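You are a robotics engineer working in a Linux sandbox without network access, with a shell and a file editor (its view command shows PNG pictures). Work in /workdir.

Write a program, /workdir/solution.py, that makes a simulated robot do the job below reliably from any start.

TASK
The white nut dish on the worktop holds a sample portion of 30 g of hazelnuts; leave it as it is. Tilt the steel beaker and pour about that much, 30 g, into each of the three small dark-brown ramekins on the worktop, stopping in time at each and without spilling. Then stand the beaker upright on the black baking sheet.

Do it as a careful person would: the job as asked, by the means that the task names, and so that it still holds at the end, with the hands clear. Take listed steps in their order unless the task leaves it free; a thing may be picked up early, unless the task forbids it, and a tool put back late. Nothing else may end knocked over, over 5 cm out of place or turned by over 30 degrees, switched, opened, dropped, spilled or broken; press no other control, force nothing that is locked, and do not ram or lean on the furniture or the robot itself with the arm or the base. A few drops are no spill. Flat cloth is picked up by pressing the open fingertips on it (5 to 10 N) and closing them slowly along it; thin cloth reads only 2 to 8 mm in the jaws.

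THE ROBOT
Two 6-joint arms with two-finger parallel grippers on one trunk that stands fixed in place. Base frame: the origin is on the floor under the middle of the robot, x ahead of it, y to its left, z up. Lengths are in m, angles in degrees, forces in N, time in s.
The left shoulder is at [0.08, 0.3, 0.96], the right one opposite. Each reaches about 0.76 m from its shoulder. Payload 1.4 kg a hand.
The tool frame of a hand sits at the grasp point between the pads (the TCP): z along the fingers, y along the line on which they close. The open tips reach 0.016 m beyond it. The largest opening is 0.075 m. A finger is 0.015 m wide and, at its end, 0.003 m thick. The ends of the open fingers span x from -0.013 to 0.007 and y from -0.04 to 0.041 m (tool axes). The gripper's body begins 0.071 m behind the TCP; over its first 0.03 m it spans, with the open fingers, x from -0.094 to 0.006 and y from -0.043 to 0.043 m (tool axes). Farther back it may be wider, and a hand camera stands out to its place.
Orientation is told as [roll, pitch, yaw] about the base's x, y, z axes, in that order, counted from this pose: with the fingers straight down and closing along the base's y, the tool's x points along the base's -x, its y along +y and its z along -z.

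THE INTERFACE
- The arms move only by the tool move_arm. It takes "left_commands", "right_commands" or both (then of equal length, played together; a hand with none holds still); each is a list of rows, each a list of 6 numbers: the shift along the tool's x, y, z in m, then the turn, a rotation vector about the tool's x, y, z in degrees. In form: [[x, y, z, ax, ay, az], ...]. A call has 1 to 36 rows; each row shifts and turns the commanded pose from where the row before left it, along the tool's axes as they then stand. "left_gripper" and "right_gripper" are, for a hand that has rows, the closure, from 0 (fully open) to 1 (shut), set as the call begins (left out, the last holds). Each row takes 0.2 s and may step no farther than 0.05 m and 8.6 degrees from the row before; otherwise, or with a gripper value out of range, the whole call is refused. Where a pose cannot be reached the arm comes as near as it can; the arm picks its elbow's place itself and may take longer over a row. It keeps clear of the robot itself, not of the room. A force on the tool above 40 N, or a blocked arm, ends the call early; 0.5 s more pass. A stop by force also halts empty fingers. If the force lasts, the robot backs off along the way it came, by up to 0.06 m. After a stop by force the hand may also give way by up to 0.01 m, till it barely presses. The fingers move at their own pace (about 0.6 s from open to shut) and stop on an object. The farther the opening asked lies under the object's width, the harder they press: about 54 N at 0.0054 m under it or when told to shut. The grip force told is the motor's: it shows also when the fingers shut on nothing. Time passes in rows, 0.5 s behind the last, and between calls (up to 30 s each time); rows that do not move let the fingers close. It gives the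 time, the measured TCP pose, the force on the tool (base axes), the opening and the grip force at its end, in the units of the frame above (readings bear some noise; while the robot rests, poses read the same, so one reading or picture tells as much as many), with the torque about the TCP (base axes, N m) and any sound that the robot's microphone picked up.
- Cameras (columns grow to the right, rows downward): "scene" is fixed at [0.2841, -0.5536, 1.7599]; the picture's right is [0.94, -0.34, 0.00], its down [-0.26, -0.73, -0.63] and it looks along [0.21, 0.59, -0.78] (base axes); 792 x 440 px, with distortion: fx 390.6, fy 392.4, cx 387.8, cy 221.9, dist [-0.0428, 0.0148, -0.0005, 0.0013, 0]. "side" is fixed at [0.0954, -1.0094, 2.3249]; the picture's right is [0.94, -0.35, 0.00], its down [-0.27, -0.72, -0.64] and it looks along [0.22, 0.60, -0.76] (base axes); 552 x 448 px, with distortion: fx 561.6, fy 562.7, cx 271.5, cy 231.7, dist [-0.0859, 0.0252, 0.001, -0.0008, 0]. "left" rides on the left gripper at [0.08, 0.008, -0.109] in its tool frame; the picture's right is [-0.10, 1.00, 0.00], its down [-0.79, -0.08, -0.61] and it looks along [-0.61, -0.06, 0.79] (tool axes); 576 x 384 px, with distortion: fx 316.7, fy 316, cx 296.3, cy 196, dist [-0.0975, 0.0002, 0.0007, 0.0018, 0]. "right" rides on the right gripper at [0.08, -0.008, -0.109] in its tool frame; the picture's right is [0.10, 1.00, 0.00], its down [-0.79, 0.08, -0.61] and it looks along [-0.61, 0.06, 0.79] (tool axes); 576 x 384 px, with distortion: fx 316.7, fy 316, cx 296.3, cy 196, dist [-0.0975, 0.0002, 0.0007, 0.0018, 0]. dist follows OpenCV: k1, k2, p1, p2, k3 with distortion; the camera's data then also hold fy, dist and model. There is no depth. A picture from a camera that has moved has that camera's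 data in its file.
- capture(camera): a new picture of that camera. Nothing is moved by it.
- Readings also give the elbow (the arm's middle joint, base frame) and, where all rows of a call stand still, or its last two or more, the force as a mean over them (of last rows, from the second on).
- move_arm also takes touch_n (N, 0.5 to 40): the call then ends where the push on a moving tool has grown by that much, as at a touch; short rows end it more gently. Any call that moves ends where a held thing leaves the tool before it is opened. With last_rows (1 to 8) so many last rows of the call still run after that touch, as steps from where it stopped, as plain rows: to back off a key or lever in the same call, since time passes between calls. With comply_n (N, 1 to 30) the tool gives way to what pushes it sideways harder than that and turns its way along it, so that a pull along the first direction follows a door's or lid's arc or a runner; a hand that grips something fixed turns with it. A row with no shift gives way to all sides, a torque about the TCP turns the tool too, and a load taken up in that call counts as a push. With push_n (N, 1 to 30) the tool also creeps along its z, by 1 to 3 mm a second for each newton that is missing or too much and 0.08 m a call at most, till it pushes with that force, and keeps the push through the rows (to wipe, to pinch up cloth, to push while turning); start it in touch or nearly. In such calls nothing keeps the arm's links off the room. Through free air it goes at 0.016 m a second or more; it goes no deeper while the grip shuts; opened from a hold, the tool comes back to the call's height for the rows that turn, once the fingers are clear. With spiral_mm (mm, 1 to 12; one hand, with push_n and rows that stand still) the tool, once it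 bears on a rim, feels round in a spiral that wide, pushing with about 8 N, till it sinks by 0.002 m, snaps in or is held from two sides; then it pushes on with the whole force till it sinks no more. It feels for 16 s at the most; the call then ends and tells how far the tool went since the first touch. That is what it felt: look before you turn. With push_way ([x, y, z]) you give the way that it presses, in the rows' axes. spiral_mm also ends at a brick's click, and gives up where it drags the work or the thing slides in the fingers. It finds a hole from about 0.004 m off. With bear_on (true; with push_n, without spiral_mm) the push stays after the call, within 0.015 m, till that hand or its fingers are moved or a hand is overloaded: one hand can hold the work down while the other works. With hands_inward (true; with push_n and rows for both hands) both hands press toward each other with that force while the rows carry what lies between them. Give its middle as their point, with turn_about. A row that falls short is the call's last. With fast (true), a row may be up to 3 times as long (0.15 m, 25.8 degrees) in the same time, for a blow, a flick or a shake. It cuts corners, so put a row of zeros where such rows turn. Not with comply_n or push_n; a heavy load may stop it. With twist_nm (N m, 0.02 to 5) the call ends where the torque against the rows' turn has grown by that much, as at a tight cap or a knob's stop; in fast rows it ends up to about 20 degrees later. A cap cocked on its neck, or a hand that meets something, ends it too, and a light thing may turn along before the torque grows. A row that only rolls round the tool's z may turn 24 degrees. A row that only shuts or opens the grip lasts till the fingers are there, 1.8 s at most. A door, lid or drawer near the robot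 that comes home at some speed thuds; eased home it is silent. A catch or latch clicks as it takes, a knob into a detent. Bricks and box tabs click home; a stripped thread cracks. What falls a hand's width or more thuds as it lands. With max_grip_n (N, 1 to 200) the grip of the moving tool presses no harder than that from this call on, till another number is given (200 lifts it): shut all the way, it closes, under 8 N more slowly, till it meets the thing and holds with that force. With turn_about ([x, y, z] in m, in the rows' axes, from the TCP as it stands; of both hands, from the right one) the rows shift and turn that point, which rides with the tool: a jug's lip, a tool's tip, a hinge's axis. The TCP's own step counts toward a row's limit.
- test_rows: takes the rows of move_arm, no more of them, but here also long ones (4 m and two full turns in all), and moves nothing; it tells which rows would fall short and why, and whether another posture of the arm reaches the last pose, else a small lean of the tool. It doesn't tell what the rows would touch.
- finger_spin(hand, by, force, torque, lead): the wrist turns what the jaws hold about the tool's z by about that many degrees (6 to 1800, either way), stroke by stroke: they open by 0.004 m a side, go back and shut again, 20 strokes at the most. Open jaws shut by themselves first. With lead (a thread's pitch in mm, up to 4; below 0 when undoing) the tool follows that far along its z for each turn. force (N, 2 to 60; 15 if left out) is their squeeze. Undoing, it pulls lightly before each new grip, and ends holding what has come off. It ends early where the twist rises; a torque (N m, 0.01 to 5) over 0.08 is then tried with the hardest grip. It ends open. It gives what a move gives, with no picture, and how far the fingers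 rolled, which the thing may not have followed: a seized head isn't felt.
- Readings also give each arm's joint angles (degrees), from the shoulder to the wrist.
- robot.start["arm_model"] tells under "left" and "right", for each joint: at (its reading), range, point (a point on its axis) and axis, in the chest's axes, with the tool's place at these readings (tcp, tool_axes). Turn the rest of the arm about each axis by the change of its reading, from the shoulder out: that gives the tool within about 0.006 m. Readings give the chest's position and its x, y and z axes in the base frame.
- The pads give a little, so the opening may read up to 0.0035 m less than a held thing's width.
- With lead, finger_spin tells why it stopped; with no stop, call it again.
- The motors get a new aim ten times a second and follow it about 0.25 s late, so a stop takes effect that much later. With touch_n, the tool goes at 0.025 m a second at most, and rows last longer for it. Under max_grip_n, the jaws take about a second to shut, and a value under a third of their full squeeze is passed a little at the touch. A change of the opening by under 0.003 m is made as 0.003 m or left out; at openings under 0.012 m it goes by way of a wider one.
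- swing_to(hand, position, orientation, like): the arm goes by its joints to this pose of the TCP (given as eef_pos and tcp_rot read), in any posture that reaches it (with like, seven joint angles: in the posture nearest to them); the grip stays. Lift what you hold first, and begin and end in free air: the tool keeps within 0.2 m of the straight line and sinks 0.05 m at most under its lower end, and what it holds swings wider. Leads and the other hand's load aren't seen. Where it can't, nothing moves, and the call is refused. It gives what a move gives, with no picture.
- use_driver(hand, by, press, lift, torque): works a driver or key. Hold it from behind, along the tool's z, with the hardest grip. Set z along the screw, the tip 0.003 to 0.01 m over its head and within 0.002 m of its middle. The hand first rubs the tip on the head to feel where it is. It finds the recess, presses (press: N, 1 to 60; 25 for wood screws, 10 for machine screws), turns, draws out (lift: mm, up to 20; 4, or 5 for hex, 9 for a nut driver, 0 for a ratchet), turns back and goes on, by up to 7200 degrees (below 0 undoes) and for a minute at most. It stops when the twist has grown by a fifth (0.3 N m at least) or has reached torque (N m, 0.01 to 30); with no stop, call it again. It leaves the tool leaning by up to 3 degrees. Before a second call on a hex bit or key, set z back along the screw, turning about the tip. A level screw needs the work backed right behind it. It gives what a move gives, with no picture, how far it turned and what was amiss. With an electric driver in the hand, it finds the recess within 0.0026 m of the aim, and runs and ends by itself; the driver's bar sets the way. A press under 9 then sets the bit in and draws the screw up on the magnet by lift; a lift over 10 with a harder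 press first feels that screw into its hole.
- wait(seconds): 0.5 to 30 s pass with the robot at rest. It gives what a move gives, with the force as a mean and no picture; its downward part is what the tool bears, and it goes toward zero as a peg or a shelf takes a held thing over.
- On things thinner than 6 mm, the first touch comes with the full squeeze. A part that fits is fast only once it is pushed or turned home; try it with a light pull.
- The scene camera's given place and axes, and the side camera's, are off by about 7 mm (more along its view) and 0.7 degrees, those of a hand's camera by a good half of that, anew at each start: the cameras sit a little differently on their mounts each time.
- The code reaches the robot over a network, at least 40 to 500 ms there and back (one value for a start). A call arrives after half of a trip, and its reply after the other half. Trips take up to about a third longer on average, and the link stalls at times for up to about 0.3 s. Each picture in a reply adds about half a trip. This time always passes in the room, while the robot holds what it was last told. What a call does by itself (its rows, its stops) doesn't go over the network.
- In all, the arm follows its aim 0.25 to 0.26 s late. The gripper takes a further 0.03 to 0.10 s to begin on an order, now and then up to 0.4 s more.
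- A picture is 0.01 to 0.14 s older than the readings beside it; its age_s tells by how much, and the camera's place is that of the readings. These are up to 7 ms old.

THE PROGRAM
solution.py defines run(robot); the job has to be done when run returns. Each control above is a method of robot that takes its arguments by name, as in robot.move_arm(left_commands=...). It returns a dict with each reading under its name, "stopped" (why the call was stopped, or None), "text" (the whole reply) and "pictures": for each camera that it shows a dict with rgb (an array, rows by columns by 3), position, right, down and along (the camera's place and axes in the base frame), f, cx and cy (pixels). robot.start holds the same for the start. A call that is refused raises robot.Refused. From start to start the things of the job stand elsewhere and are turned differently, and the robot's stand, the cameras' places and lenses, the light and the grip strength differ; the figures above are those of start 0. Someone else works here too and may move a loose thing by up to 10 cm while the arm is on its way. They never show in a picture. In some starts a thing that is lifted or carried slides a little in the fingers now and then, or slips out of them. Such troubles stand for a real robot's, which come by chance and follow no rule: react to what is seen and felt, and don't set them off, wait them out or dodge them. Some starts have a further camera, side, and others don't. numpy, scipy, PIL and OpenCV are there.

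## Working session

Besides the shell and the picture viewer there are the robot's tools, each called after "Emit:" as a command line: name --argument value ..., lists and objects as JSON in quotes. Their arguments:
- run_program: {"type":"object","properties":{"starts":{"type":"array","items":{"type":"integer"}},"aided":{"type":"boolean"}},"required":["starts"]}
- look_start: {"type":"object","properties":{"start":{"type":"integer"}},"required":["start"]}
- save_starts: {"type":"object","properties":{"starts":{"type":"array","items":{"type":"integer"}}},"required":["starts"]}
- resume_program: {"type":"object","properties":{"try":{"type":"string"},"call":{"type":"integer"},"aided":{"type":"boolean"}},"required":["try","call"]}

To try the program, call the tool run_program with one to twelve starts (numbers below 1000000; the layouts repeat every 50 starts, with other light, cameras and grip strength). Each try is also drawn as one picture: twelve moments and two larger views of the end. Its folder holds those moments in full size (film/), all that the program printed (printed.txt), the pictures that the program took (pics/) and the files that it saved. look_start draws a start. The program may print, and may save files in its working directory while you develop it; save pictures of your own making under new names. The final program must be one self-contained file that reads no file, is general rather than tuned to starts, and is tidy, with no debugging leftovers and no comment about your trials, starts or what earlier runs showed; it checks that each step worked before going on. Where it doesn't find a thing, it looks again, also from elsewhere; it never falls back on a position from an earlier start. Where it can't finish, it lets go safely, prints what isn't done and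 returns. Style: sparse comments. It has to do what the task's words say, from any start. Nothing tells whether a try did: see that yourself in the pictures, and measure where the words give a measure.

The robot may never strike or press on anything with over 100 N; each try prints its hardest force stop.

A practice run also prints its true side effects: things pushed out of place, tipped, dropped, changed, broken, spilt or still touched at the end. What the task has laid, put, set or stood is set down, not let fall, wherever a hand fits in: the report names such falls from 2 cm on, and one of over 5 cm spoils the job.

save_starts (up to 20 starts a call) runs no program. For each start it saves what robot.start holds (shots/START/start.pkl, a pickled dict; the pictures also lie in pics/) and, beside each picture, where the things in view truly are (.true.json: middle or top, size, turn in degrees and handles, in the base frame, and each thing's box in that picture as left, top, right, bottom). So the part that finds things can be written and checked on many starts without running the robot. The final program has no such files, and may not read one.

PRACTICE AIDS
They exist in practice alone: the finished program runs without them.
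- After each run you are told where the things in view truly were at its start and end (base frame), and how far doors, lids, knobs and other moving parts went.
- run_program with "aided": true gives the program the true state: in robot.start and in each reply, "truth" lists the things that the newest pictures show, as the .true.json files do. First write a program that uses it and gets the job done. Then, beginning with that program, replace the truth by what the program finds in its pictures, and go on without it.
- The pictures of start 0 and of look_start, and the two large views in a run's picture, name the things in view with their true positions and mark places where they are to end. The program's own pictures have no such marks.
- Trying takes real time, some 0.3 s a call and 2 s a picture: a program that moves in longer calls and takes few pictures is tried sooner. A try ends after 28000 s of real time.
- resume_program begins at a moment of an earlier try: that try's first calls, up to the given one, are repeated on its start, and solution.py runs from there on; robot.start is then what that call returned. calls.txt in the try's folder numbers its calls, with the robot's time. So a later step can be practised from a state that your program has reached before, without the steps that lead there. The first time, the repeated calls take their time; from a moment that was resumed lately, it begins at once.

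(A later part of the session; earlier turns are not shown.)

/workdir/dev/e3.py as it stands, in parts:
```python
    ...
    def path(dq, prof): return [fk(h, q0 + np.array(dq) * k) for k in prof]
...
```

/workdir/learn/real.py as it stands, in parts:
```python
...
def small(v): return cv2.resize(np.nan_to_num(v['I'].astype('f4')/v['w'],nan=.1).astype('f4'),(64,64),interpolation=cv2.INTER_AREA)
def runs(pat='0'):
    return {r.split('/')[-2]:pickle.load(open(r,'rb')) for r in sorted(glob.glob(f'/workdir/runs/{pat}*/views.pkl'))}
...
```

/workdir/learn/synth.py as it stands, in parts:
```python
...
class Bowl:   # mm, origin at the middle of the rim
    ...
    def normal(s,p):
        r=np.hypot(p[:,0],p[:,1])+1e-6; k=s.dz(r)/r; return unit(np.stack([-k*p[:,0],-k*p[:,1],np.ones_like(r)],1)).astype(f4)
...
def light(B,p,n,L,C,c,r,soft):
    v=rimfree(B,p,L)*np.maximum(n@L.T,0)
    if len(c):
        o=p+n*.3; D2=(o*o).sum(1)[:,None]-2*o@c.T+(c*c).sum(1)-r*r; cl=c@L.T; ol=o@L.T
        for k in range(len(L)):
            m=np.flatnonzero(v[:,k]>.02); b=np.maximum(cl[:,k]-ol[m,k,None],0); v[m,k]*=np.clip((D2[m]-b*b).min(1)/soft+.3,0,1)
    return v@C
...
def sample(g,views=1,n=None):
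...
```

```bash
cd /workdir; cat src/e_plan.py src/f_hand.py
```

```text
# Planning.

POURING_GRIP = (20.0, 0.084)
FETCHING_GRIPS = [(15.0, 0.095), (10.0, 0.103), (5.0, 0.11)]
STANDOFF = 0.065
LIP_ABOVE_RIM, LIP_BEFORE_MIDDLE = 0.030, 0.010
LOOKING_TILT = 76.0


class Sheet:
    def __init__(self, middle, yaw):
        self.middle, self.yaw = np.array(middle[:2], float), yaw

    def gap(self, points):
        """How far points lie outside the sheet's outline; negative inside."""
        over = np.abs((np.asarray(points)[..., :2] - self.middle) @ turn(2, self.yaw)[:2, :2]) - np.array(SHEET_SIZE) / 2
        return np.linalg.norm(np.maximum(over, 0), axis=-1) + np.minimum(over.max(-1), 0)


class Grip:
    """Where the beaker's mouth and axis lie in the tool frame."""

    def __init__(self, pose, mouth):
        self.axis = unit(pose[1].T @ UP * [1, 0, 1])
        self.mouth = pose[1].T @ (mouth - pose[0]) * [1, 0, 1]
        self.pitch = np.degrees(np.arcsin(-self.axis[2]))

    def roll_for(self, pitch, tilt):
        g, p = np.radians([self.pitch, pitch])
        return np.degrees(np.arccos((np.cos(np.radians(tilt)) - np.sin(g) * np.sin(p)) / (np.cos(g) * np.cos(p))))

    def upright(self, hand, foot, heading):
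        axes = hand_axes(heading, self.pitch)
        return inverse(hand, foot + BEAKER_HEIGHT * UP - axes @ self.mouth, axes)


def looking_posture(hand, target, pitch, roll, slant=0):
    """Rolls the hand so that its camera looks down at the target, past the fingers and what they hold."""
    eye, camera = camera_mount(hand)
    ray = unit(np.array([-SIDE[hand] * 0.6, -0.22, 1]) @ camera)
    for lower in range(0, 20, 2):
        axes = hand_axes(bearing(hand, target) + SIDE[hand] * slant, pitch - lower, -SIDE[hand] * roll)
        q = inverse(hand, target - axes @ (eye + 0.22 * ray), axes)
        if joint_room(q) > 0:
            break
    return q


def pouring_posture(hand, grip, rim, slant, pitch, tilt):
    axes = hand_axes(bearing(hand, rim) + SIDE[hand] * slant, pitch, -SIDE[hand] * grip.roll_for(pitch, tilt))
    axis = axes @ grip.axis
    lip = rim + LIP_ABOVE_RIM * UP - LIP_BEFORE_MIDDLE * unit(axis * [1, 1, 0])
    return inverse(hand, lip + BEAKER_MOUTH * unit(UP - axis[2] * axis) - axes @ grip.mouth, axes)


def pouring_stance(hand, grip, rim, tilts):
    """The slant and pitch of the hand that leave the joints most room over these tilts, and that room."""
    def room(stance):
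        return joint_room([pouring_posture(hand, grip, rim, *stance, tilt) for tilt in tilts])

    best = max(itertools.product(range(0, 51, 5), (6, 10, 14)),
               key=lambda stance: min(room(stance), 4) - 0.03 * abs(stance[0] - 15) - 0.1 * abs(stance[1] - 10))
    return best, room(best)


def approach(hand, place, grip, ramekins, sheet):
    """The heading on which the camera, which hangs low behind the fingers, has most room; and that room."""
    pitch, height = grip

    def room(heading):
        axes = hand_axes(heading, pitch)
        way = at_height(place, TOP + height) - np.outer([0, 0.035, 0.07], axes[:, 2])
        low = way + axes @ [0.084, 0, -0.117] - 0.018 * UP
        beside = np.linalg.norm(low[:, None, :2] - np.array(ramekins)[:, :2], axis=-1).min(1) - RAMEKIN_RADIUS
        return min(np.maximum(0.6 * (beside - 0.02), low[:, 2] - TOP - RAMEKIN_HEIGHT).min(),
                   np.maximum(0.6 * (sheet.gap(low) - 0.02), low[:, 2] - TOP - SHEET_HEIGHT).min(),
                   0.005 * (joint_room([inverse(hand, point, axes) for point in way]) + 1), 0.025)

    straight = bearing(hand, place)
    best = max(straight + np.arange(-45, 46, 7.5), key=lambda heading: room(heading) - 1e-4 * abs(heading - straight))
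    return best, room(best)


# Skills.

class Hand(Arm):
    def __init__(self, robot, hand):
        super().__init__(robot, hand)
        self.grip, self.rise = None, 0.0
        self.empty_views = [Picture(robot.start['pictures'][hand])]

    def park(self):
        self.go(READY, PARKED, closure=0.0)

    def see_beaker(self, place):
        mouth = at_height(place, TOP + BEAKER_HEIGHT + self.rise)
        self.go(looking_posture(self.hand, mouth, 15, 90), closure=0.0)
        self.empty_views[1:] = [self.picture()]
        rim = find_rim(self.empty_views[-1], mouth, BEAKER_MOUTH - 0.002)
        if rim is None:
            raise Trouble('the beaker is not where it was seen')
        return rim.place

    def pick(self, mouth, heading, grip):
        pitch, height = grip
        axes = hand_axes(heading, pitch)

        def before(back, up=0.0):
            return inverse(self.hand, mouth + (height - BEAKER_HEIGHT + up) * UP - back * axes[:, 2], axes)

        self.go(before(0.11, 0.075), before(0.1, 0.01))
        self.go(before(STANDOFF), stride=0.02)
        self.settle()
        picture = self.picture()
        mouth = find_outline(picture, mouth)
        if mouth is None:
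            self.go(before(0.11, 0.075))
            raise Trouble('the beaker is not in front of the fingers')
        mouth = mouth - fingertip_offset(self.empty_views + [picture], *self.pose) * self.pose[1][:, 1]
        self.go(before(STANDOFF - 0.01))
        self.settle(0.0015)
        self.go(before(0), stride=0.02)
        self.settle(0.003, 1)
        self.rise = mouth[2] - TOP - BEAKER_HEIGHT
        self.grip = Grip(self.pose, mouth)
        self.follow([self.q] * 3, closure=1.0)
        if not 0.055 < self.opening < 0.073:
            raise Trouble('the fingers did not close on the beaker')
        self.shut = self.opening
        self.load = 0.27
        self.go(before(0.005, 0.04), before(0.02, 0.08), stride=0.025)
        self.weigh()

    def put(self, place, heading):
        def above(height):
            return self.grip.upright(self.hand, at_height(place, TOP + self.rise + height), heading)

        self.go(above(0.08))
        self.go(above(0.025), stride=0.025)
        self.weigh(0.5)
        for depth in (0.015, 0.03, 0.045):
            self.go(above(-depth), stride=0.008)
            if -self.miss()[2] > 0.009:
                break
        floor = -depth - self.miss()[2]
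        self.load = 0.1
        self.go(above(floor - 0.002))
        self.load = 0.0
        self.follow([self.q] * 3, closure=0.0)
        self.grip = None
        position, axes, _ = forward(self.hand, self.q)
        self.go(inverse(self.hand, position - 0.07 * axes[:, 2], axes), stride=0.02)
        self.go(inverse(self.hand, position - 0.1 * axes[:, 2] + 0.08 * UP, axes))

    def viewpoint(self, rim, pitch=20, slant=0):
        return looking_posture(self.hand, rim, pitch, self.grip.roll_for(pitch, LOOKING_TILT), slant)

    def see_ramekin(self, rim):
        self.weigh(0.4)
        return find_rim(self.picture(), rim, RAMEKIN_RADIUS)

    def dose(self, rim, stance, tilt, shape):
        """Tips the beaker up to this tilt and back, lets the last nuts drop and returns to the viewpoint."""
        peak = pouring_posture(self.hand, self.grip, rim, *stance, tilt)
        stroke = [peak + [0, 0, 0, 0, 0, SIDE[self.hand] * back] for back in shape]
        self.follow(self.way(stroke[0]) + stroke + self.steps(stroke[-1], self.viewpoint(rim)), fast=True)
```

```bash
cd /workdir; cat learn/real.py learn/synth.py learn/look.py; cat dev/g4.py dev/scatter.py dev/hook.py dev/crude.py dev/dump.py dev/lib.py dev/cache.py dev/labels.py dev/lay.py dev/mk.sh
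```

```text
import glob,pickle,re,os,numpy as np,cv2
def small(v): return cv2.resize(np.nan_to_num(v['I'].astype('f4')/v['w'],nan=.1).astype('f4'),(64,64),interpolation=cv2.INTER_AREA)
def runs(pat='0'):
    return {r.split('/')[-2]:pickle.load(open(r,'rb')) for r in sorted(glob.glob(f'/workdir/runs/{pat}*/views.pkl'))}
def empties():
    out=[]
    for name,V in runs().items():
        for tag in sorted({v['tag'] for v in V if re.search('empty|E',v['tag'])}):
            W=[v for v in V if v['tag']==tag]; I=np.mean([v['I'].astype('f4')/v['w'] for v in W],0)
            if np.isnan(I[np.hypot(*np.meshgrid(*[np.linspace(-1,1,177)]*2))<.95]).any() or W[0]['q']<.85 or not .19<W[0]['dist']<.26: continue
            out.append((cv2.resize(np.nan_to_num(I,nan=.6).astype('f4'),(88,88),interpolation=cv2.INTER_AREA),W[0]['elev'],name,tag))
    return out
if __name__=='__main__':
    E=empties(); pickle.dump(E,open('/workdir/learn/empties.pkl','wb')); print(len(E))
    X=[cv2.putText(np.ascontiguousarray((np.clip(e[0]/.8,0,1)**.6*255).astype('u1')[...,::-1]),e[2][1:3]+'_'+e[2][9:]+e[3][0],(0,10),0,.35,(255,0,0)) for e in E]
    while len(X)%17: X.append(X[0]*0)
    cv2.imwrite('/workdir/m.png',np.vstack([np.hstack(X[i:i+17]) for i in range(0,len(X),17)]))
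import os; os.environ['OPENBLAS_NUM_THREADS']='1'
import numpy as np, cv2
cv2.setNumThreads(1)
f4=np.float32
def unit(v): return v/np.linalg.norm(v,axis=-1,keepdims=True)
class Bowl:   # mm, origin at the middle of the rim
    def __init__(s,g):
        s.R=41.3+g.normal()*.3; s.D=36+g.normal()*.4; s.r0=16+g.normal()*1.0; s.p=2.75+g.normal()*.1
    def z(s,r): return -s.D+s.D*(np.maximum(r-s.r0,0)/(s.R-s.r0))**s.p
    def dz(s,r): return s.D*s.p/(s.R-s.r0)*(np.maximum(r-s.r0,0)/(s.R-s.r0))**(s.p-1)
    def hit(s,o,d,t0=.5,t1=95):
        lo=np.full(len(o),t0,f4); hi=np.full(len(o),t1,f4)
        for _ in range(10):
            t=(lo+hi)/2; p=o+d*t[:,None]; m=p[:,2]>s.z(np.hypot(p[:,0],p[:,1])); lo=np.where(m,t,lo); hi=np.where(m,hi,t)
        return lo
    def normal(s,p):
        r=np.hypot(p[:,0],p[:,1])+1e-6; k=s.dz(r)/r; return unit(np.stack([-k*p[:,0],-k*p[:,1],np.ones_like(r)],1)).astype(f4)
T=np.arange(-38,38.01,.8); GX,GY=np.meshgrid(T,T,indexing='ij'); GR=np.hypot(GX,GY)
def heap(g,B,n,d=12.):
    r=np.linspace(0,B.R+6,80); k=B.dz(r); c=1/np.hypot(1,k); H=np.interp(GR,r-d/2*k*c,B.z(r)+d/2*c,right=60); H[GR>36.5]=80
    aim=g.normal(size=2)*6; spread=g.uniform(7,13); stick=g.uniform(.1,.5); out=[]
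    for _ in range(n):
        if g.random()<.25: aim=aim*.6+g.normal(size=2)*4.5
        p=aim+g.normal(size=2)*spread; p*=min(1,33/np.hypot(*p)); i,j=np.rint((p+38)/.8).astype(int)
        jump=int(g.choice([2,5,8,12,16]))
        W=H[max(i-jump,0):i+jump+1,max(j-jump,0):j+jump+1]; a,b=np.unravel_index((W+g.random(W.shape)*.6).argmin(),W.shape); i,j=max(i-jump,0)+a,max(j-jump,0)+b
        mu=stick*g.uniform(.5,1.5)
        for _ in range(60):
            W=H[max(i-2,0):i+3,max(j-2,0):j+3]; a,b=np.unravel_index(W.argmin(),W.shape); a,b=max(i-2,0)+a,max(j-2,0)+b
            if H[i,j]-H[a,b]<=mu*.8*np.hypot(a-i,b-j): break
            i,j=a,b
        c=np.array([T[i],T[j],H[i,j]]); out.append(c); q=(d*g.uniform(.96,1.03))**2-(GX-c[0])**2-(GY-c[1])**2
        H=np.maximum(H,np.where(q>0,c[2]+np.sqrt(np.maximum(q,0)),-99))
    return np.array(out,f4).reshape(-1,3)
def dirs(az,el): az,el=np.radians(az),np.radians(el); return np.stack([np.cos(el)*np.cos(az),np.cos(el)*np.sin(az),np.sin(el)],-1)
def lights(g,k):
    """directions, irradiance colours, lobe widths; k scales the randomness"""
    L=[];C=[];W=[]
    def add(d,power,tint,w): L.extend(d); C.extend([power/len(d)*tint]*len(d)); W.extend([w]*len(d))
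    az=g.uniform(0,360) if k>.9 else g.choice([170,170,170,10,270,300,240])+g.normal()*25; el=21+g.normal()*5*k
    cool=np.exp(np.array([-1,0,1])*(.18+g.normal()*.12*k))
    add(dirs(az+np.array([-14,0,14,-14,0,14])*g.uniform(.7,1.4),el+np.array([-6,-6,-6,6,6,6])*g.uniform(.9,1.7)+g.normal(size=6)*2),np.exp(g.normal(.7,.6*k)),cool,g.uniform(.12,.2))
    if g.random()<.75:
        n=g.integers(1,4); a=g.uniform(0,360); add(dirs(a+g.normal(size=n)*25,g.uniform(25,65)+g.normal(size=n)*6),np.exp(g.normal(-3.2+1.2*k,k)),np.exp(np.array([1,0,-1])*g.uniform(-.05,.25)),g.uniform(.05,.12))
    if g.random()<.12: add(dirs(np.array([az+g.normal()*25]),np.array([g.uniform(15,50)])),np.exp(g.normal(0,.7)),np.exp(np.array([1,0,-1])*.1),.06)
    d=dirs(g.uniform(0,360)+np.arange(13)*137.5,np.degrees(np.arcsin(.3+.68*(np.arange(13)+.5)/13))); b=dirs(g.uniform(0,360),g.uniform(25,80)); p=np.exp(g.normal(-1.0,.5*k))/13
    for v in d: add([v],p*np.exp(g.normal()*.5*k)*(1-.8*np.clip((v@b-.6)/.25,0,1)),np.exp(np.array([.3,.5,-1])*g.uniform(0,.2)*k),g.uniform(.25,.4))
    L,C,W=np.array(L,f4),np.array(C,f4),np.array(W,f4); L[:,2]=np.maximum(L[:,2],.05); return L,C/(C*L[:,2:]).sum(0),W
def spheres(o,d,c,r):
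    if not len(c): return np.full(len(o),1e9,f4),np.zeros(len(o),int)
    b=d@c.T-(o*d).sum(1)[:,None]; q=b*b-((o*o).sum(1)[:,None]-2*o@c.T+(c*c).sum(1)-r*r)
    t=np.where((q>0)&(b>0),b-np.sqrt(np.maximum(q,0)),f4(1e9)); k=t.argmin(1); return t[np.arange(len(o)),k],k
def rimfree(B,p,L):
    t=np.maximum(-p[:,2:],0)/L[:,2]; r=np.hypot(p[:,:1]+t*L[:,0],p[:,1:2]+t*L[:,1]); return np.clip((B.R-r)/(1+.22*t)+.5,0,1)
def light(B,p,n,L,C,c,r,soft):
    v=rimfree(B,p,L)*np.maximum(n@L.T,0)
    if len(c):
        o=p+n*.3; D2=(o*o).sum(1)[:,None]-2*o@c.T+(c*c).sum(1)-r*r; cl=c@L.T; ol=o@L.T
        for k in range(len(L)):
            m=np.flatnonzero(v[:,k]>.02); b=np.maximum(cl[:,k]-ol[m,k,None],0); v[m,k]*=np.clip((D2[m]-b*b).min(1)/soft+.3,0,1)
    return v@C
M=88
def render(g,B,c,rad,alb,Ls,look,elev,dist,back=None):
    L,C,W=Ls; eye=(dirs(-90.,elev)*dist).astype(f4); t=((np.arange(M)+.5)/M*2-1)*44*(1+g.normal()*.006); u,v=np.meshgrid(t+g.normal()*.3,-t+g.normal()*.4)
    rr=np.hypot(u,v); m=rr<B.R; o=np.stack([u[m],v[m],0*u[m]],1).astype(f4); d=unit(o-eye); tb=B.hit(o,d,0); tn,k=spheres(o-40*d,d,c,rad); tn-=40; nut=tn<tb
    p=o+d*np.minimum(tn,tb)[:,None]; n=B.normal(p)
    if nut.any(): n[nut]=unit(p[nut]-c[k[nut]])
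    E=light(B,p,n,L,C,c,rad*look['fat'],look['soft'])
    ao=1
    if len(c):
        w=c[None]-p[:,None]; D=np.linalg.norm(w,axis=-1); ao=np.exp(-look['ao']*(np.maximum((w*n[:,None]).sum(-1)/D,0)*(rad/D)**2).sum(1))[:,None]
    amb=look['amb']*np.array([1,.6,.45],f4)*np.exp(p[:,2:]/30)*ao
    a=np.tile(look['bowl'],(len(p),1)); a[nut]=alb[k[nut]]
    deep=np.where(nut[:,None],np.exp(np.minimum(p[:,2:]+8,0)*look['deep']),1)
    col=a*(E+amb)*deep*ao**look['ao2']+np.where(nut[:,None],look['sheen']*E*deep*(.4+(1+(n*d).sum(1,keepdims=True))**2),0)
    if back is not None:
        b=~nut; pb,nb,db=p[b],n[b],d[b]; rf=db-2*(db*nb).sum(1)[:,None]*nb; ratio=np.ones((b.sum(),1),f4)
        if len(c):
            bb=np.maximum(rf@c.T-(pb*rf).sum(1)[:,None],0); q=np.sqrt(np.maximum((pb*pb).sum(1)[:,None]-2*pb@c.T+(c*c).sum(1)-bb*bb,0)); free=np.clip((q-rad)/(.6+bb*look['rough'])+.5,0,1).prod(1)[:,None]
            E0=light(B,pb,nb,L,C,c[:0],rad,1); halo=np.exp(-look['halo']*np.exp(-(D[b]/look['reach'])**2).sum(1))[:,None]
            ratio=(look['mix']*free+(1-look['mix'])*(E[b].sum(1,keepdims=True)+.05)/(E0.sum(1,keepdims=True)+.05))*ao[b]**look['ao3']*halo
        im=back.copy(); x=im[m]; x[b]*=ratio; x[nut]=col[nut]/.6; im[m]=x; return im
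    b=~nut; pb,nb,db=p[b],n[b],d[b]; cos=-(db*nb).sum(1); rf=db+2*cos[:,None]*nb; F=(.04+.96*(1-np.clip(cos,0,1))**5)[:,None]*look['gloss']
    t2=B.hit(pb+nb*.3,rf); p2=pb+rf*t2[:,None]; out=np.clip(p2[:,2:]/look['blur']+.5,0,1)
    env=(np.exp((rf@L.T-1)/W**2*2)/(W*W))@C+look['dome']
    n2=B.normal(p2); r2=rf-2*(rf*n2).sum(1,keepdims=True)*n2
    wall=look['bowl']*((rimfree(B,p2,L)*np.maximum(n2@L.T,0))@C)+.05*rimfree2(B,p2,r2)*((np.exp((r2@L.T-1)/(W*1.3)**2*2)/(W*1.3)**2)@C)
    S=out*env+(1-out)*wall
    if len(c):
        bb=np.maximum(rf@c.T-(pb*rf).sum(1)[:,None],0); q=np.sqrt(np.maximum((pb*pb).sum(1)[:,None]-2*pb@c.T+(c*c).sum(1)-bb*bb,0)); S=S*np.clip((q-rad)/(.6+bb*look['rough'])+.5,0,1).prod(1)[:,None]*ao[b]**look['ao3']
    col[b]+=F*S
    im=np.zeros((M,M,3),f4); im[:]=look['bowl']*g.uniform(.8,2.5)+g.uniform(0,.1); im[rr>44]=.6; im[m]=col
    return im/.6
def rimfree2(B,p,r):
    t=np.maximum(-p[:,2],0)/np.maximum(r[:,2],1e-3); return (np.clip((B.R-np.hypot(p[:,0]+t*r[:,0],p[:,1]+t*r[:,1]))/6+.5,0,1)*(r[:,2]>0))[:,None]
def looks(g,k):
    e=lambda s:np.exp(g.normal()*s*k)
    return dict(bowl=(np.array([.085,.024*e(.12),.011*e(.2)])*e(.25)).astype(f4),nut=np.array([.50,.145*e(.1),.06*e(.18)])*e(.25),halo=.3*e(.6),reach=12*e(.2),mix=g.uniform(.3,.8),fat=g.uniform(1.1,1.25),soft=g.uniform(10,24),ao=2*e(.3),ao2=.45*e(.5),ao3=.5*e(.6),amb=.04*e(.6),
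                deep=.045*e(.4),sheen=.07*e(.6),gloss=e(.35),blur=g.uniform(3,10),dome=.08*e(.6),rough=g.uniform(.1,.35))
def decode(x,k=.006,ga=.5): return ((np.maximum(x,0)*((1+k)**ga-k**ga)+k**ga)**(1/ga)-k).astype(f4)
import pickle
EMPTY=[(decode(cv2.GaussianBlur(e[0],(0,0),.6)),e[1]) for e in pickle.load(open('/workdir/learn/empties.pkl','rb'))]
def camera(g,im,elev,K):
    """linear light -> picture values over the worktop's value, 64 x 64"""
    s=g.uniform(.3,.85); im=cv2.GaussianBlur(im,(0,0),s,sigmaY=s/np.sin(np.radians(elev)))
    x=im*np.exp(.1+g.normal()*.25*K-(g.uniform(0,1.6) if g.random()<.1 else 0)+g.normal(size=3)*.05*K).astype(f4); toe=g.uniform(.0,.004)*K; x=np.maximum(x,0); x=x*x/(x+toe+1e-9); k=.005*np.exp(g.normal()*.5*K); ga=.5+g.normal()*.035*K
    x=((x+k)**ga-k**ga)/((1+k)**ga-k**ga); x=np.minimum(x,g.uniform(1.3,2.6)); gr=x.mean(-1,keepdims=True); x=gr+(x-gr)*(1+g.normal()*.12*K)
    return cv2.resize(x.astype(f4),(64,64),interpolation=cv2.INTER_AREA)
def sample(g,views=1,n=None):
    B=Bowl(g)
    if n is None: n=int(g.choice([g.integers(0,8),g.integers(5,22),g.integers(18,38),g.integers(18,38),g.integers(30,60),g.integers(0,85)],p=[.12,.22,.26,.25,.11,.04]))
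    c=heap(g,B,n,12*(1+g.normal()*.008)); out=[]
    for _ in range(views):
        K=g.choice([.45,.7,1.1],p=[.5,.3,.2]); look=looks(g,K); Ls=lights(g,K); a=g.uniform(0,7); cc=(c@np.array([[np.cos(a),np.sin(a),0],[-np.sin(a),np.cos(a),0],[0,0,1]])).astype(f4)
        rad=(5.05*np.exp(g.normal()*.035+g.normal(size=n)*.075)).astype(f4); alb=(look['nut']*np.exp(g.normal(size=(n,1))*.15+g.normal(size=(n,3))*.04)).astype(f4)
        elev=g.uniform(38,70); dist=g.uniform(195,250); back=None
        if K<1 or g.random()<.6:
            back,e0=EMPTY[g.integers(len(EMPTY))]; elev=np.clip(e0+g.normal()*4+(g.uniform(0,12) if g.random()<.3 else 0),38,72)
            back=cv2.warpAffine(back[:,::g.choice([1,-1],p=[.7,.3])],cv2.getRotationMatrix2D((43.5,43.5),g.normal()*14,1),(M,M),borderMode=cv2.BORDER_REFLECT)
            back=back*np.exp(cv2.resize(g.normal(size=(3,3)).astype(f4),(M,M),interpolation=cv2.INTER_CUBIC)*.25*K+g.normal()*.15*K)[...,None].astype(f4)
        im=camera(g,render(g,B,cc,rad,alb,Ls,look,elev,dist,back),elev,K)
        eye=dirs(-90.,elev)*dist; r=cc-eye; uv=(eye+r*(-eye[2]/r[:,2:]))[:,:2]/44*[1,-1]
        out.append((im,elev,uv,cc))
    return n,out
def noisy(g,x):
    s=np.exp(g.normal(np.log(.005),.45)); z=g.normal(size=x.shape).astype(f4)*.6+g.normal(size=x.shape[:2]+(1,)).astype(f4)*.8
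    return np.maximum(x+cv2.GaussianBlur(z,(0,0),.55)*1.7*s+g.normal()*.003+.002,0)
import sys,time,glob,pickle; sys.path.insert(0,'/workdir/learn')
from synth import *
import real
g=np.random.default_rng(int(sys.argv[1])); t=time.time(); S=[sample(g,n=n) for n in [1,4,8,12,16,20,24,28,32,40]*3]; print((time.time()-t)/30)
u=np.hypot(*np.meshgrid(*[np.linspace(-1,1,64)]*2))[...,None]<.96
A=[noisy(g,s[1][0][0]) for s in S]; R=[]
for name,V in real.runs('01[67]').items():
    V=[v for v in V if v['tag'][:3]=='1_t']
    if len(V)>5: R.append([real.small(V[int(i)]) for i in np.linspace(1,len(V)-1,10)])
R=[R[g.integers(len(R))][k%10] for k in range(30)]
for X in (A,R): print(np.percentile(np.array(X)[:,u[...,0]].reshape(-1,3),[5,25,50,75,95],axis=0).round(3).T.tolist())
d=lambda x:cv2.resize((np.clip(x*u/.7,0,1)**.55*255).astype('u1')[...,::-1],None,fx=2.4,fy=2.4,interpolation=cv2.INTER_CUBIC)
X=[d(x) for x in A+R]; cv2.imwrite('/workdir/m.png',np.vstack([np.hstack(X[i:i+10]) for i in range(0,60,10)]))
POLICY = {4: 'R', 20: 'R', 6: 'X1', 10: 'X1', 14: 'X1', 16: 'X3', 24: 'X3', 25: 'X3', 28: 'S', 38: 'S', 29: 'XB', 32: 'XB'}
YAWS = {4: (36, .63), 20: (-23, .62), 6: (-12, .61), 10: (78, .55), 14: (0, .62), 16: (18, .54), 24: (-73, .67), 25: (-77, .49), 28: (-40, .58), 38: (0, .63), 29: (23, .56), 32: (-63, .61)}
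def shake(A, rim, stance, tilt, pol):
    slant, pitch = stance
    along = unit(forward(A.hand, pouring_posture(A.hand, A.grip, rim, *stance, tilt))[1] @ A.grip.axis * [1, 1, 0]); side = np.cross(UP, along)
    def at(back=0, dx=0, dy=0, p=pitch, s=slant): return pouring_posture(A.hand, A.grip, rim + dx * along + dy * side + back * 0.0004 * UP, s, p, tilt - back)
    if pol == 'X1': x0 = -.012; stroke = [at(0, x0 + .022), at(0, x0)]
    if pol == 'XB': x0 = -.020; stroke = [at(0, x0 + .035), at(0, x0)]
    if pol == 'X3': x0 = -.008; stroke = [at(0, x0 + .016), at(0, x0)] * 3
    if pol == 'S': x0 = 0; stroke = [at(0, 0, .013), at(0, 0, -.013)] * 3 + [at()]
    if pol == 'R':
        x0 = 0; stroke = []
        for p in (16, 24, 32, 38, 38, 32, 24, 16, 8):
            s = min(np.arange(-20, 50, .5), key=lambda s: -unit(forward(A.hand, at(p=p, s=s))[1] @ A.grip.axis * [1, 1, 0]) @ along)
            q = at(p=p, s=s)
            if joint_room(q) > -1: stroke.append(q)
    rows = A.way(at(14, x0)) + [at(7, x0), at(2, x0), at(0, x0)] + stroke + [at(8, x0), at(14, x0), at(14, x0), at(14, x0), at(20, x0)]
    A.follow(rows + A.steps(rows[-1], A.viewpoint(rim)), fast=True)
def run(robot):
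    robot = Spy(robot); L, A = Hand(robot, 'left'), Hand(robot, 'right')
    L.go(PARKED); A.go(PARKED); robot.tag = 'park'; robot.capture(camera='scene')
    b0 = things(robot, 'steel beaker')[0]; b = np.array(b0['centre']); rams = [np.array(t['centre']) for t in things(robot, 'ramekin')]
    S = things(robot, 'small baking sheet')[0]; sheet = Sheet(S['centre'], S['yaw'])
    pol = POLICY[min(YAWS, key=lambda s: abs(YAWS[s][0] - b0['yaw']) + 300 * abs(YAWS[s][1] - np.hypot(b[0] - .06, b[1] + .3)))]
    A.go(READY); robot.tag = 'look'; mouth = A.see_beaker(b); hd, room = approach('right', mouth, POURING_GRIP, rams, sheet)
    robot.tag = 'pre'; A.pick(mouth, hd, POURING_GRIP); print(pol, 'shut', A.shut, A.opening)
    tilt = 87; first = True; rams = sorted(rams, key=lambda c: -np.hypot(c[0] - .06, c[1] + .3))
    for n, c in enumerate(rams):
        rim = at_height(c, .961 + A.rise); robot.extra = None
        robot.tag = '%d_find' % n; A.go(A.viewpoint(rim)); rim = A.see_ramekin(rim).place; robot.extra = rim
        robot.tag = '%d_empty' % n; A.go(A.viewpoint(rim)); r = A.see_ramekin(rim); rim = r.place; A.picture(); E = bowl_view(r)
        tilt -= 1; stance, room = pouring_stance('right', A.grip, rim, (tilt - 20, tilt + 14)); log = []; was = 0
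        while tilt < 116:
            shake(A, rim, stance, tilt, pol); robot.tag = '%d_t%.1f' % (n, tilt); r = A.see_ramekin(rim); rim = r.place; est = crude(bowl_view(r), E); log.append('%g:%.0f' % (tilt, est))
            if est > 28: break
            tilt += 2 if est < 2.5 and first else 1 if est - was < 2.5 else 0
            was = max(was, est)
        first = False; print(*log, 'open', A.opening)
        robot.tag = '%d_F' % n; A.picture(); A.picture()
    hd, room = approach('right', sheet.middle, POURING_GRIP, rams, Sheet([0, 0], 0))
    A.put(sheet.middle, hd); A.park()
    scatter_all(robot, rams)


def scatter_all(robot, places):
    """practice only: empties the ramekins one by one with the left hand, to count what they held"""
    h = 'left'; A = Arm(robot, h); A.take(robot.last); A.resync()
    places = [np.array(p[:2]) for p in places]; x = min(p[0] for p in places) + 0.07
    order = sorted(range(len(places)), key=lambda k: np.hypot(*(places[k] - [.06, .3])))
    for n, k in enumerate(order):
        rim = at_height(places[k], TOP + RAMEKIN_HEIGHT)
        A.load = 0; A.go(READY, looking_posture(h, rim, 25, 85), closure=0.55); robot.tag = 'grab%d' % k
        r = find_rim(A.picture(), rim, RAMEKIN_RADIUS)
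        if r is None: print('scatter: not found', k); continue
        rim = r.place; hd = bearing(h, rim)
        for pitch in (45, 40, 35, 30):
            R = hand_axes(hd, pitch); wall = rim + 0.04 * R[:, 1] - 0.008 * UP
            if joint_room(inverse(h, wall + .04 * UP, R)) > 0: break
        A.go(inverse(h, wall + .1 * UP, R), inverse(h, wall + .04 * UP, R)); A.settle(); A.go(inverse(h, wall, R), stride=.015); A.follow([A.q] * 3, closure=1.0)
        A.load = .15; held = A.opening
        try:
            A.go(inverse(h, wall + .14 * UP - .04 * R[:, 2], R), stride=.03)
            def at(y, p, roll, z=1.13): return inverse(h, np.array([x, y, z]), hand_axes(bearing(h, [x, y]), p, -roll))
            if n:
                y0 = (0.60, 0.26)[n - 1]
                A.go(at(y0, pitch - 15, 0), at(y0, pitch - 25, 45))
                A.go(at(y0 - .05, pitch - 32, 75), at(y0 - .13, pitch - 45, 110), at(y0 - .16, -17, 116), stride=.02, angle=6); A.follow([A.q] * 4)
                A.go(at(y0 - .16, 10, 0, 1.2))
            A.go(inverse(h, np.array([.06, .72, 1.14]), hand_axes(90, 40)))
            A.go(np.array([90, 20, 40, -55, 0, 0.])); A.go(np.array([90, 20, 70, 50, 0, 0.])); A.follow([A.q] * 3, closure=0.0)
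            if n:
                A.load = 0; t = np.array([x, y0 - .14, TOP]); eye, cam = camera_mount(h); R = hand_axes(bearing(h, t), 50); ray = unit(np.array([0, -.2, 1]) @ cam)
                A.go(inverse(h, t - R @ (eye + .36 * ray), R)); robot.tag = 'count%d' % k; A.picture()
        except Trouble as e: print('scatter', k, e)
        print('scatter', k, 'floor' if n == 0 else 'lane', held)


import time, pickle
np.set_printoptions(precision=4, suppress=True, linewidth=170)
class Spy:
    """dev wrapper: logs calls and saves pictures"""
    def __init__(s, robot):
        s._r = robot; s.start = robot.start; s.Refused = robot.Refused; s.n = 0; s.last = robot.start; s.tag = ''; s.truth = robot.start.get('truth'); s.t0 = time.time(); s.calls = 0; s.extra = None
    def __getattr__(s, k):
        f = getattr(s._r, k)
        def g(**a):
            t = time.time(); r = f(**a); s.calls += 1
            if r.get('truth'): s.truth = r['truth']
            if k == 'capture':
                s.n += 1
                pickle.dump(dict(r, readings={k: v for k, v in s.last.items() if k not in ('pictures', 'text', 'arm_model', 'truth')}, extra=s.extra, call=s.calls), open('snap_%03d_%s_%s.pkl' % (s.n, a['camera'], s.tag), 'wb'))
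            elif 'clock' in r:
                s.last = r
                odd = [l[:110] for l in r['text'].split('\n') if l and not l.startswith(('left joints allow', 'right joints allow', 'left_', 'right_', 'chest', 'clock', 'truth'))]
                if (odd and s.calls > 2) or r['stopped']: print('   !!', s.calls, k, r['stopped'], odd)
            return r
        return g
def things(robot, name):
    return [t for t in robot.truth if t['name'] == name]
def note(robot, arm, tag):
    print('%-10s call %d t %.0f real %.0f' % (tag, robot.calls, robot.last['clock'], time.time() - robot.t0), 'dq', (arm.measured - arm.q).round(1), 'miss', (1000 * arm.miss()).round(1), 'load %.3f open %.4f' % (arm.load, arm.opening))
def crude(I, E):
    u, v = np.meshgrid(np.linspace(-1, 1, 177), np.linspace(-1, 1, 177)); inside = np.hypot(u, v) < .9
    K = cv2.getStructuringElement(cv2.MORPH_ELLIPSE, (27, 33))
    ok = inside & np.isfinite(I[..., 0]) & np.isfinite(E[..., 0])
    i, e = [cv2.GaussianBlur(np.nan_to_num(a, nan=.1).mean(-1).astype('f4'), (0, 0), 2) for a in (I, E)]
    wall = inside & (v < -.65); i = i * np.median(e[wall] / i[wall])
    oi, oe = [cv2.morphologyEx(a, cv2.MORPH_OPEN, K) for a in (i, e)]
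    cover = np.clip((1 - (oi + .01) / (oe + .01) - .15) / .35, 0, 1) * ok
    top = np.maximum(i - oi - .015, 0) * cover
    a, b = cover.sum() / inside.sum(), np.sqrt(top).sum() / inside.sum() * 10
    return 8 * a + 58 * b ** 1.35
def dump_beaker(robot, A):
    s = SIDE[A.hand]
    q = inverse(A.hand, np.array([.42, .3 * s, 1.16]), hand_axes(0, 10, -s * 60)); A.go(q)
    q = np.array([s * 75, 0, 70, 60, 0, -s * 60.]); A.go(q)
    q = np.array([s * 75, 0, 70, 20, s * 75, -s * 114.]); A.go(q); robot.wait(seconds=6)
    print('dump tilt', np.degrees(np.arccos((A.pose[1] @ A.grip.axis)[2])), A.pose[0])
def dump_ramekin(robot, A, place):
    """pinches the near wall and turns the ramekin over above the floor"""
    h = A.hand; s = SIDE[h]; rim = at_height(place, TOP + RAMEKIN_HEIGHT + A.rise)
    A.go(looking_posture(h, rim, 25, 85), closure=0.55); robot.tag = 'grab'
    r = find_rim(A.picture(), rim, RAMEKIN_RADIUS); rim = r.place; hd = bearing(h, rim)
    R = hand_axes(hd, 45); wall = rim + 0.04 * R[:, 1] * s - 0.008 * UP
    A.go(inverse(h, wall + .1 * UP, R), inverse(h, wall + .04 * UP, R)); A.settle(); A.go(inverse(h, wall, R), stride=.015); A.follow([A.q] * 3, closure=1.0)
    A.load = .15
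    A.go(inverse(h, wall + .14 * UP, R), stride=.03)
    A.go(inverse(h, np.array([.42, .3 * s, 1.14]), hand_axes(0, 50)))
    A.go(inverse(h, np.array([.06, .72 * s, 1.14]), hand_axes(90 * s, 50)))
    A.go(np.array([s * 90, 20, 40, -55, 0, 0.])); robot.wait(seconds=4)
    print('held', A.opening)
import pickle,glob,sys,re
for _f in ['a_kin','b_arm','c_pic','d_disc','d_side','d_heap','e_plan']: exec(open(f'/workdir/src/{_f}.py').read())
np.set_printoptions(precision=4,suppress=True,linewidth=170)
def snap(f):
    d=pickle.load(open(f,'rb')); cam=list(d['pictures'])[0]; P=Picture(d['pictures'][cam]); P.d=d; P.cam=cam
    if cam in SIDE:
        s=SIDE[cam]; a=d['readings'][cam+'_joint angles']; P.q=np.array([-s*a[0],a[1],a[3],a[4],s*(a[5]-90),s*a[6]]); P.pose=forward(cam,P.q)[:2]
    return P
def one(run,pat): return snap(glob.glob(f'{run}/snap*{pat}.pkl')[0])
def show(P,g=0.6):
    im=P.rgb[:,:,::-1]*85/P.rgb.mean(); return np.ascontiguousarray((np.clip(im/220,0,1)**g*255).astype('u1'))
def dots(im,P,pts,c=(0,255,0),s=1):
    for p in P.project(np.reshape(pts,(-1,3))): cv2.circle(im,(int(p[0]*s*8+4*(s-1)),int(p[1]*s*8+4*(s-1))),8,c,-1,shift=3)
def sheet(ims,cols,f='/workdir/m.png',scale=1):
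    ims=[cv2.resize(i,None,fx=scale,fy=scale,interpolation=cv2.INTER_AREA if scale<1 else cv2.INTER_CUBIC) for i in ims]
    while len(ims)%cols: ims.append(ims[0]*0)
    cv2.imwrite(f,np.vstack([np.hstack(ims[i:i+cols]) for i in range(0,len(ims),cols)]))
exec(open('/workdir/dev/lib.py').read())
import os
def views(run):
    """cached (tag, raw rectified rgb, worktop colour, elevation, distance, opening, quality) for all bowl pictures"""
    c=run+'/views.pkl'
    if os.path.exists(c): return pickle.load(open(c,'rb'))
    out=[]
    for f in sorted(glob.glob(run+'/snap*')):
        tag=f.split('_',3)[-1].split('_',2)[-1][:-4] if 0 else os.path.basename(f)[:-4].split('_',3)[3]
        if not re.match(r'(\d_)?(empty|t\d|E|F)',tag): continue
        P=snap(f)
        if P.cam not in SIDE: continue
        guess=P.d['extra'] if P.d.get('extra') is not None else P.eye+.22*unit(np.array([-SIDE[P.cam]*.6,-.22,1])@P.axes)
        r=find_rim(P,guess,RAMEKIN_RADIUS,0.05)
        if r is None: print('no rim',f); continue
        w=worktop_colour(P,r.place); d=r.place-P.eye
        e=np.hypot(*r.shape[3:]); 
        out.append(dict(tag=tag,I=(bowl_view(r)*w).astype('f2'),w=w,elev=np.degrees(np.arcsin(-unit(d)[2])),dist=np.linalg.norm(d),open=P.d['readings'][P.cam+'_opening'],q=r.quality,shape=r.shape,place=r.place,eye=P.eye,cam=P.cam,file=f))
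    pickle.dump(out,open(c,'wb')); return out
if __name__=='__main__':
    from multiprocessing import Pool
    with Pool(2) as p: p.map(views,sorted(glob.glob('/workdir/runs/'+sys.argv[1]+'*')))
LABELS={'014_start0':65,'014_start3':39,'014_start4':56,'014_start7':7,
'015_start3':35,'015_start6':27,'015_start7':38,'015_start10':40,'015_start14':31,'015_start16':40,'015_start20':48,'015_start23':31,'015_start25':28,'015_start27':36,'015_start28':34}
import json,pickle,numpy as np,os
def load():
    out={}
    for s in sorted(int(d) for d in os.listdir('/workdir/shots')):
        f=f'/workdir/shots/{s}/start.pkl'
        if not os.path.exists(f): continue
        st=pickle.load(open(f,'rb')); T={}
        for c in st['pictures']:
            for t in json.load(open(f'/workdir/shots/{s}/pics/000_{c}.true.json'))['things']: T[(t['name'],tuple(t['centre']))]=t
        g=lambda n:[t for t in T.values() if t['name']==n]
        hx=[t['handles'][0] for t in T.values() if t['name']=='bowl cupboard drawer']
        out[s]=dict(st=st,beaker=g('steel beaker'),ram=g('ramekin'),sheet=g('small baking sheet'),dish=g('nut dish'),handle=hx,all=list(T.values()))
    return out
if __name__=='__main__':
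    for s,L in load().items():
        d=lambda p,y:np.hypot(p[0]-.06,p[1]-y)
        b=L['beaker'][0]['centre']; sh=L['sheet'][0]
        print(f"{s:2d} cam",np.round(L['st']['pictures']['scene']['position'],2),'B(%.2f,%.2f) R%.2f L%.2f'%(b[0],b[1],d(b,-.3),d(b,.3)),'|',' '.join('(%.2f,%5.2f)R%.2f L%.2f'%(*r['centre'][:2],d(r['centre'],-.3),d(r['centre'],.3)) for r in sorted(L['ram'],key=lambda r:r['centre'][1])),'| S(%.2f,%.2f) %4d'%(*sh['centre'][:2],sh['yaw']),'H',np.round(L['handle'][0][:2],2) if L['handle'] else None)
#!/bin/bash
cd /workdir; cat src/[a-f]_*.py "$@" > solution.py; python -c "exec(open('solution.py').read())" && echo built
```

```bash
cd /workdir/learn; sed -i 's/el=21+g.normal()\*5\*k/el=25+g.normal()*5*k/; s/halo=.3\*e(.6)/halo=.22*e(.6)/; s/ao2=.45\*e(.5)/ao2=.3*e(.5)/; s/deep=.045\*e(.4),sheen=.07\*e(.6)/deep=.035*e(.5),sheen=.11*e(.6)/' synth.py; python look.py 3 && echo ok
```

```text
0.03164472579956055
[[0.007, 0.038, 0.098, 0.231, 0.586], [0.001, 0.013, 0.044, 0.127, 0.43], [0.0, 0.007, 0.025, 0.081, 0.409]]
[[0.014, 0.05, 0.125, 0.257, 0.606], [0.006, 0.021, 0.062, 0.145, 0.454], [0.003, 0.012, 0.036, 0.094, 0.433]]
ok
```

View /workdir/m.png

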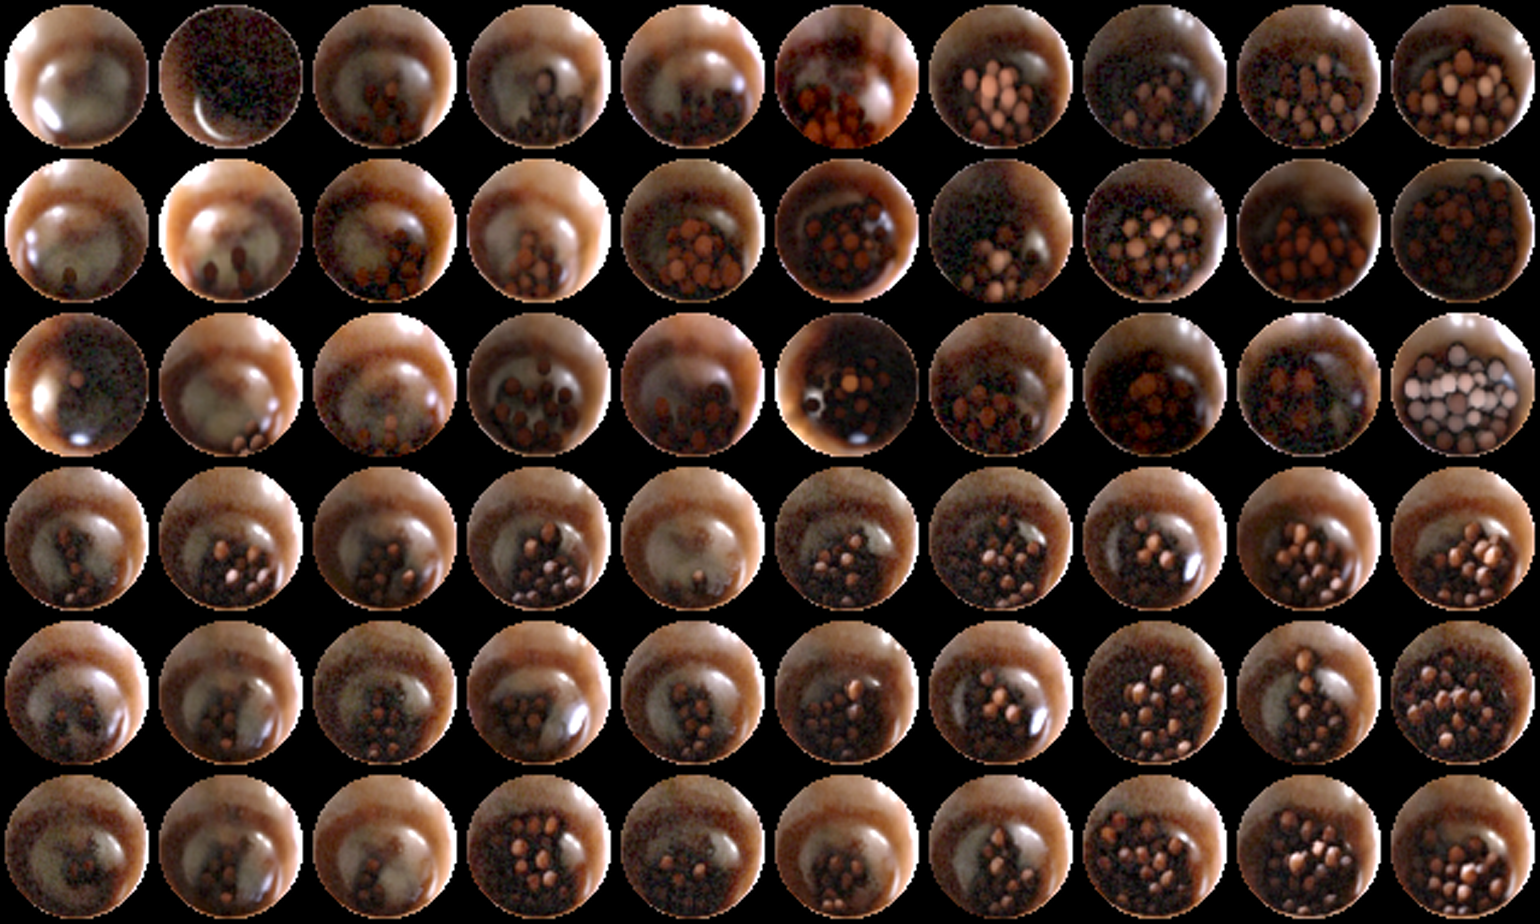

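```bash
cd /workdir/learn; cat > zoom.py <<'E'
import sys; sys.path.insert(0,'/workdir/learn')
from synth import *
import real
R=real.runs('016'); X=[]
d=lambda x:cv2.resize((np.clip(x/.7,0,1)**.55*255).astype('u1')[...,::-1],(384,384),interpolation=cv2.INTER_CUBIC)
for name in list(R)[:8:2]:
    V=[v for v in R[name] if v['tag']=='2_F']
    if V: X.append(d(np.mean([real.small(v) for v in V],0)))
g=np.random.default_rng(int(sys.argv[1])); X=(X*4)[:4]
X+=[d(sample(g,n=30,K=.3)[1][0][0]) for _ in range(4)]
cv2.imwrite('/workdir/m.png',np.vstack([np.hstack(X[:4]),np.hstack(X[4:])]))
E
sed -i 's/def sample(g,views=1,n=None):/def sample(g,views=1,n=None,K=None):\n    K0=K/; s/K=g.choice(\[.45,.7,1.1\],p=\[.5,.3,.2\]);/K=K0 or g.choice([.45,.7,1.1],p=[.5,.3,.2]);/' synth.py; python zoom.py 1 && echo ok
```

```text
ok
```

View /workdir/m.png

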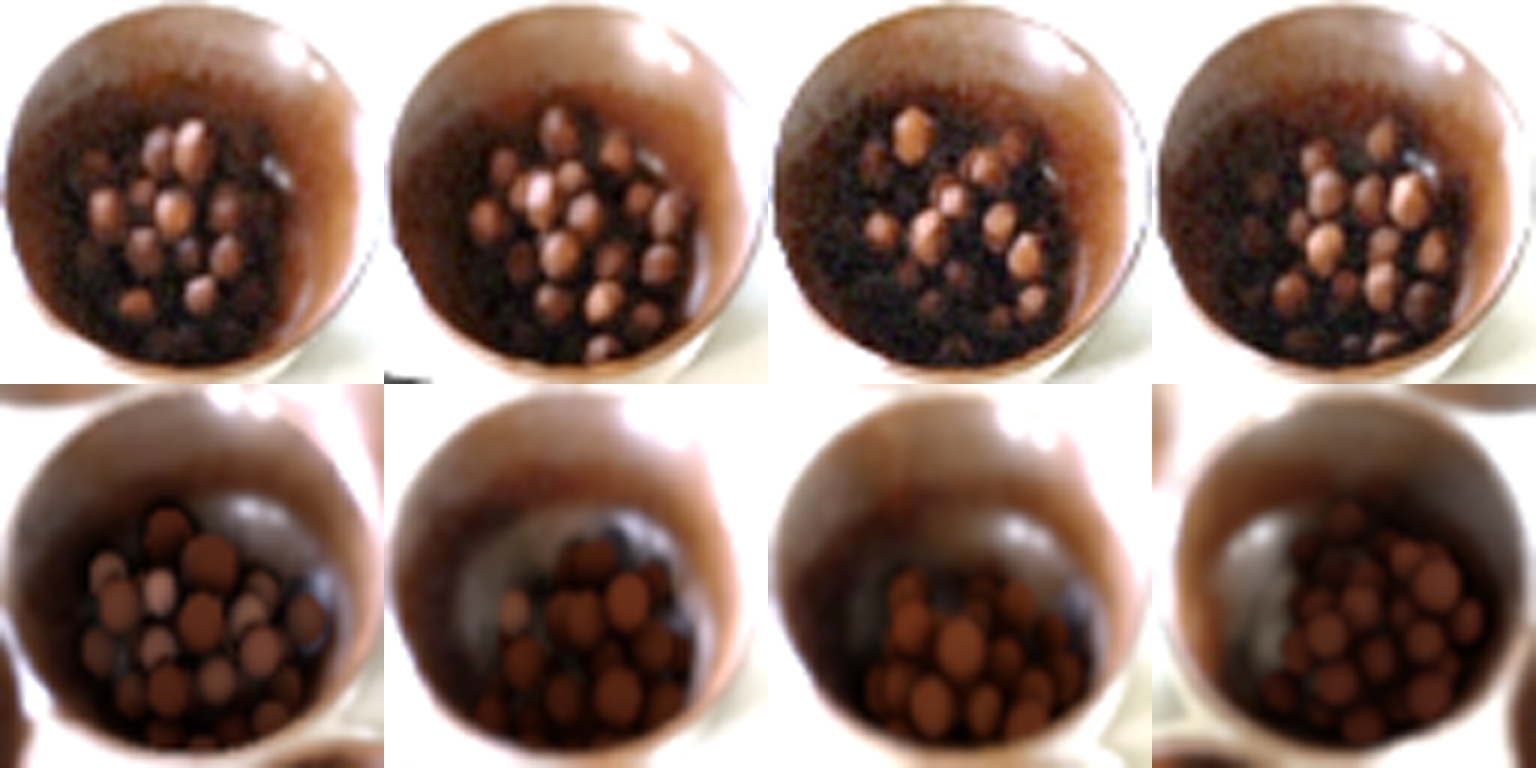

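```bash
cd /workdir/learn; python - <<'E'
s=open('synth.py').read()
s=s.replace("el=25+g.normal()*5*k","el=g.uniform(26,42)+g.normal()*4*k")
s=s.replace("g.choice([170,170,170,10,270,300,240])+g.normal()*25","g.choice([175,175,175,175,5,270,220])+g.normal()*22")
s=s.replace("np.exp(g.normal(.7,.6*k))","np.exp(g.normal(.9,.6*k))")
s=s.replace("def light(B,p,n,L,C,c,r,soft):","def light(B,p,n,L,C,c,r,soft,d=None,shine=10):")
s=s.replace("    return v@C\n","    if d is None: return v@C\n    h=(n@L.T-(n*d).sum(1)[:,None])/np.sqrt(np.maximum(2-2*d@L.T,1e-3))\n    return v@C,(v*np.exp((np.minimum(h,1)-1)*shine))@C\n")
s=s.replace("E=light(B,p,n,L,C,c,rad*look['fat'],look['soft'])","E,SP=light(B,p,n,L,C,c,rad*look['fat'],look['soft'],d,look['shine'])")
s=s.replace("look['sheen']*E*deep*(.4+(1+(n*d).sum(1,keepdims=True))**2),0)","(look['sheen']*E*.5+look['spec']*SP)*deep,0)\n    col=col*np.where(nut[:,None],np.clip(-(n*d).sum(1,keepdims=True),0,1)**look['limb'],1)")
s=s.replace("halo=.22*e(.6),reach=12*e(.2)","halo=g.uniform(.2,.55)*e(.5),reach=13*e(.25),shine=g.uniform(6,20),spec=.22*e(.7),limb=g.uniform(0,.9)")
s=s.replace("sheen=.11*e(.6)","sheen=.06*e(.6)")
open('synth.py','w').write(s)
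E
python zoom.py 1 && cp ../m.png ../m1.png && python look.py 4 && python -c "
import cv2,numpy as np
a=cv2.imread('/workdir/m1.png')[384:]; b=cv2.imread('/workdir/m.png'); b=np.vstack([b[:308],b[-154:]]); a=cv2.resize(a,(b.shape[1],385)); cv2.imwrite('/workdir/m.png',np.vstack([a,b]))" && echo ok
```

```text
0.039448348681132
[[0.003, 0.027, 0.077, 0.197, 0.546], [0.0, 0.009, 0.032, 0.107, 0.408], [0.0, 0.005, 0.019, 0.069, 0.395]]
[[0.013, 0.045, 0.119, 0.248, 0.597], [0.005, 0.019, 0.055, 0.137, 0.447], [0.003, 0.011, 0.032, 0.088, 0.42]]
ok
```

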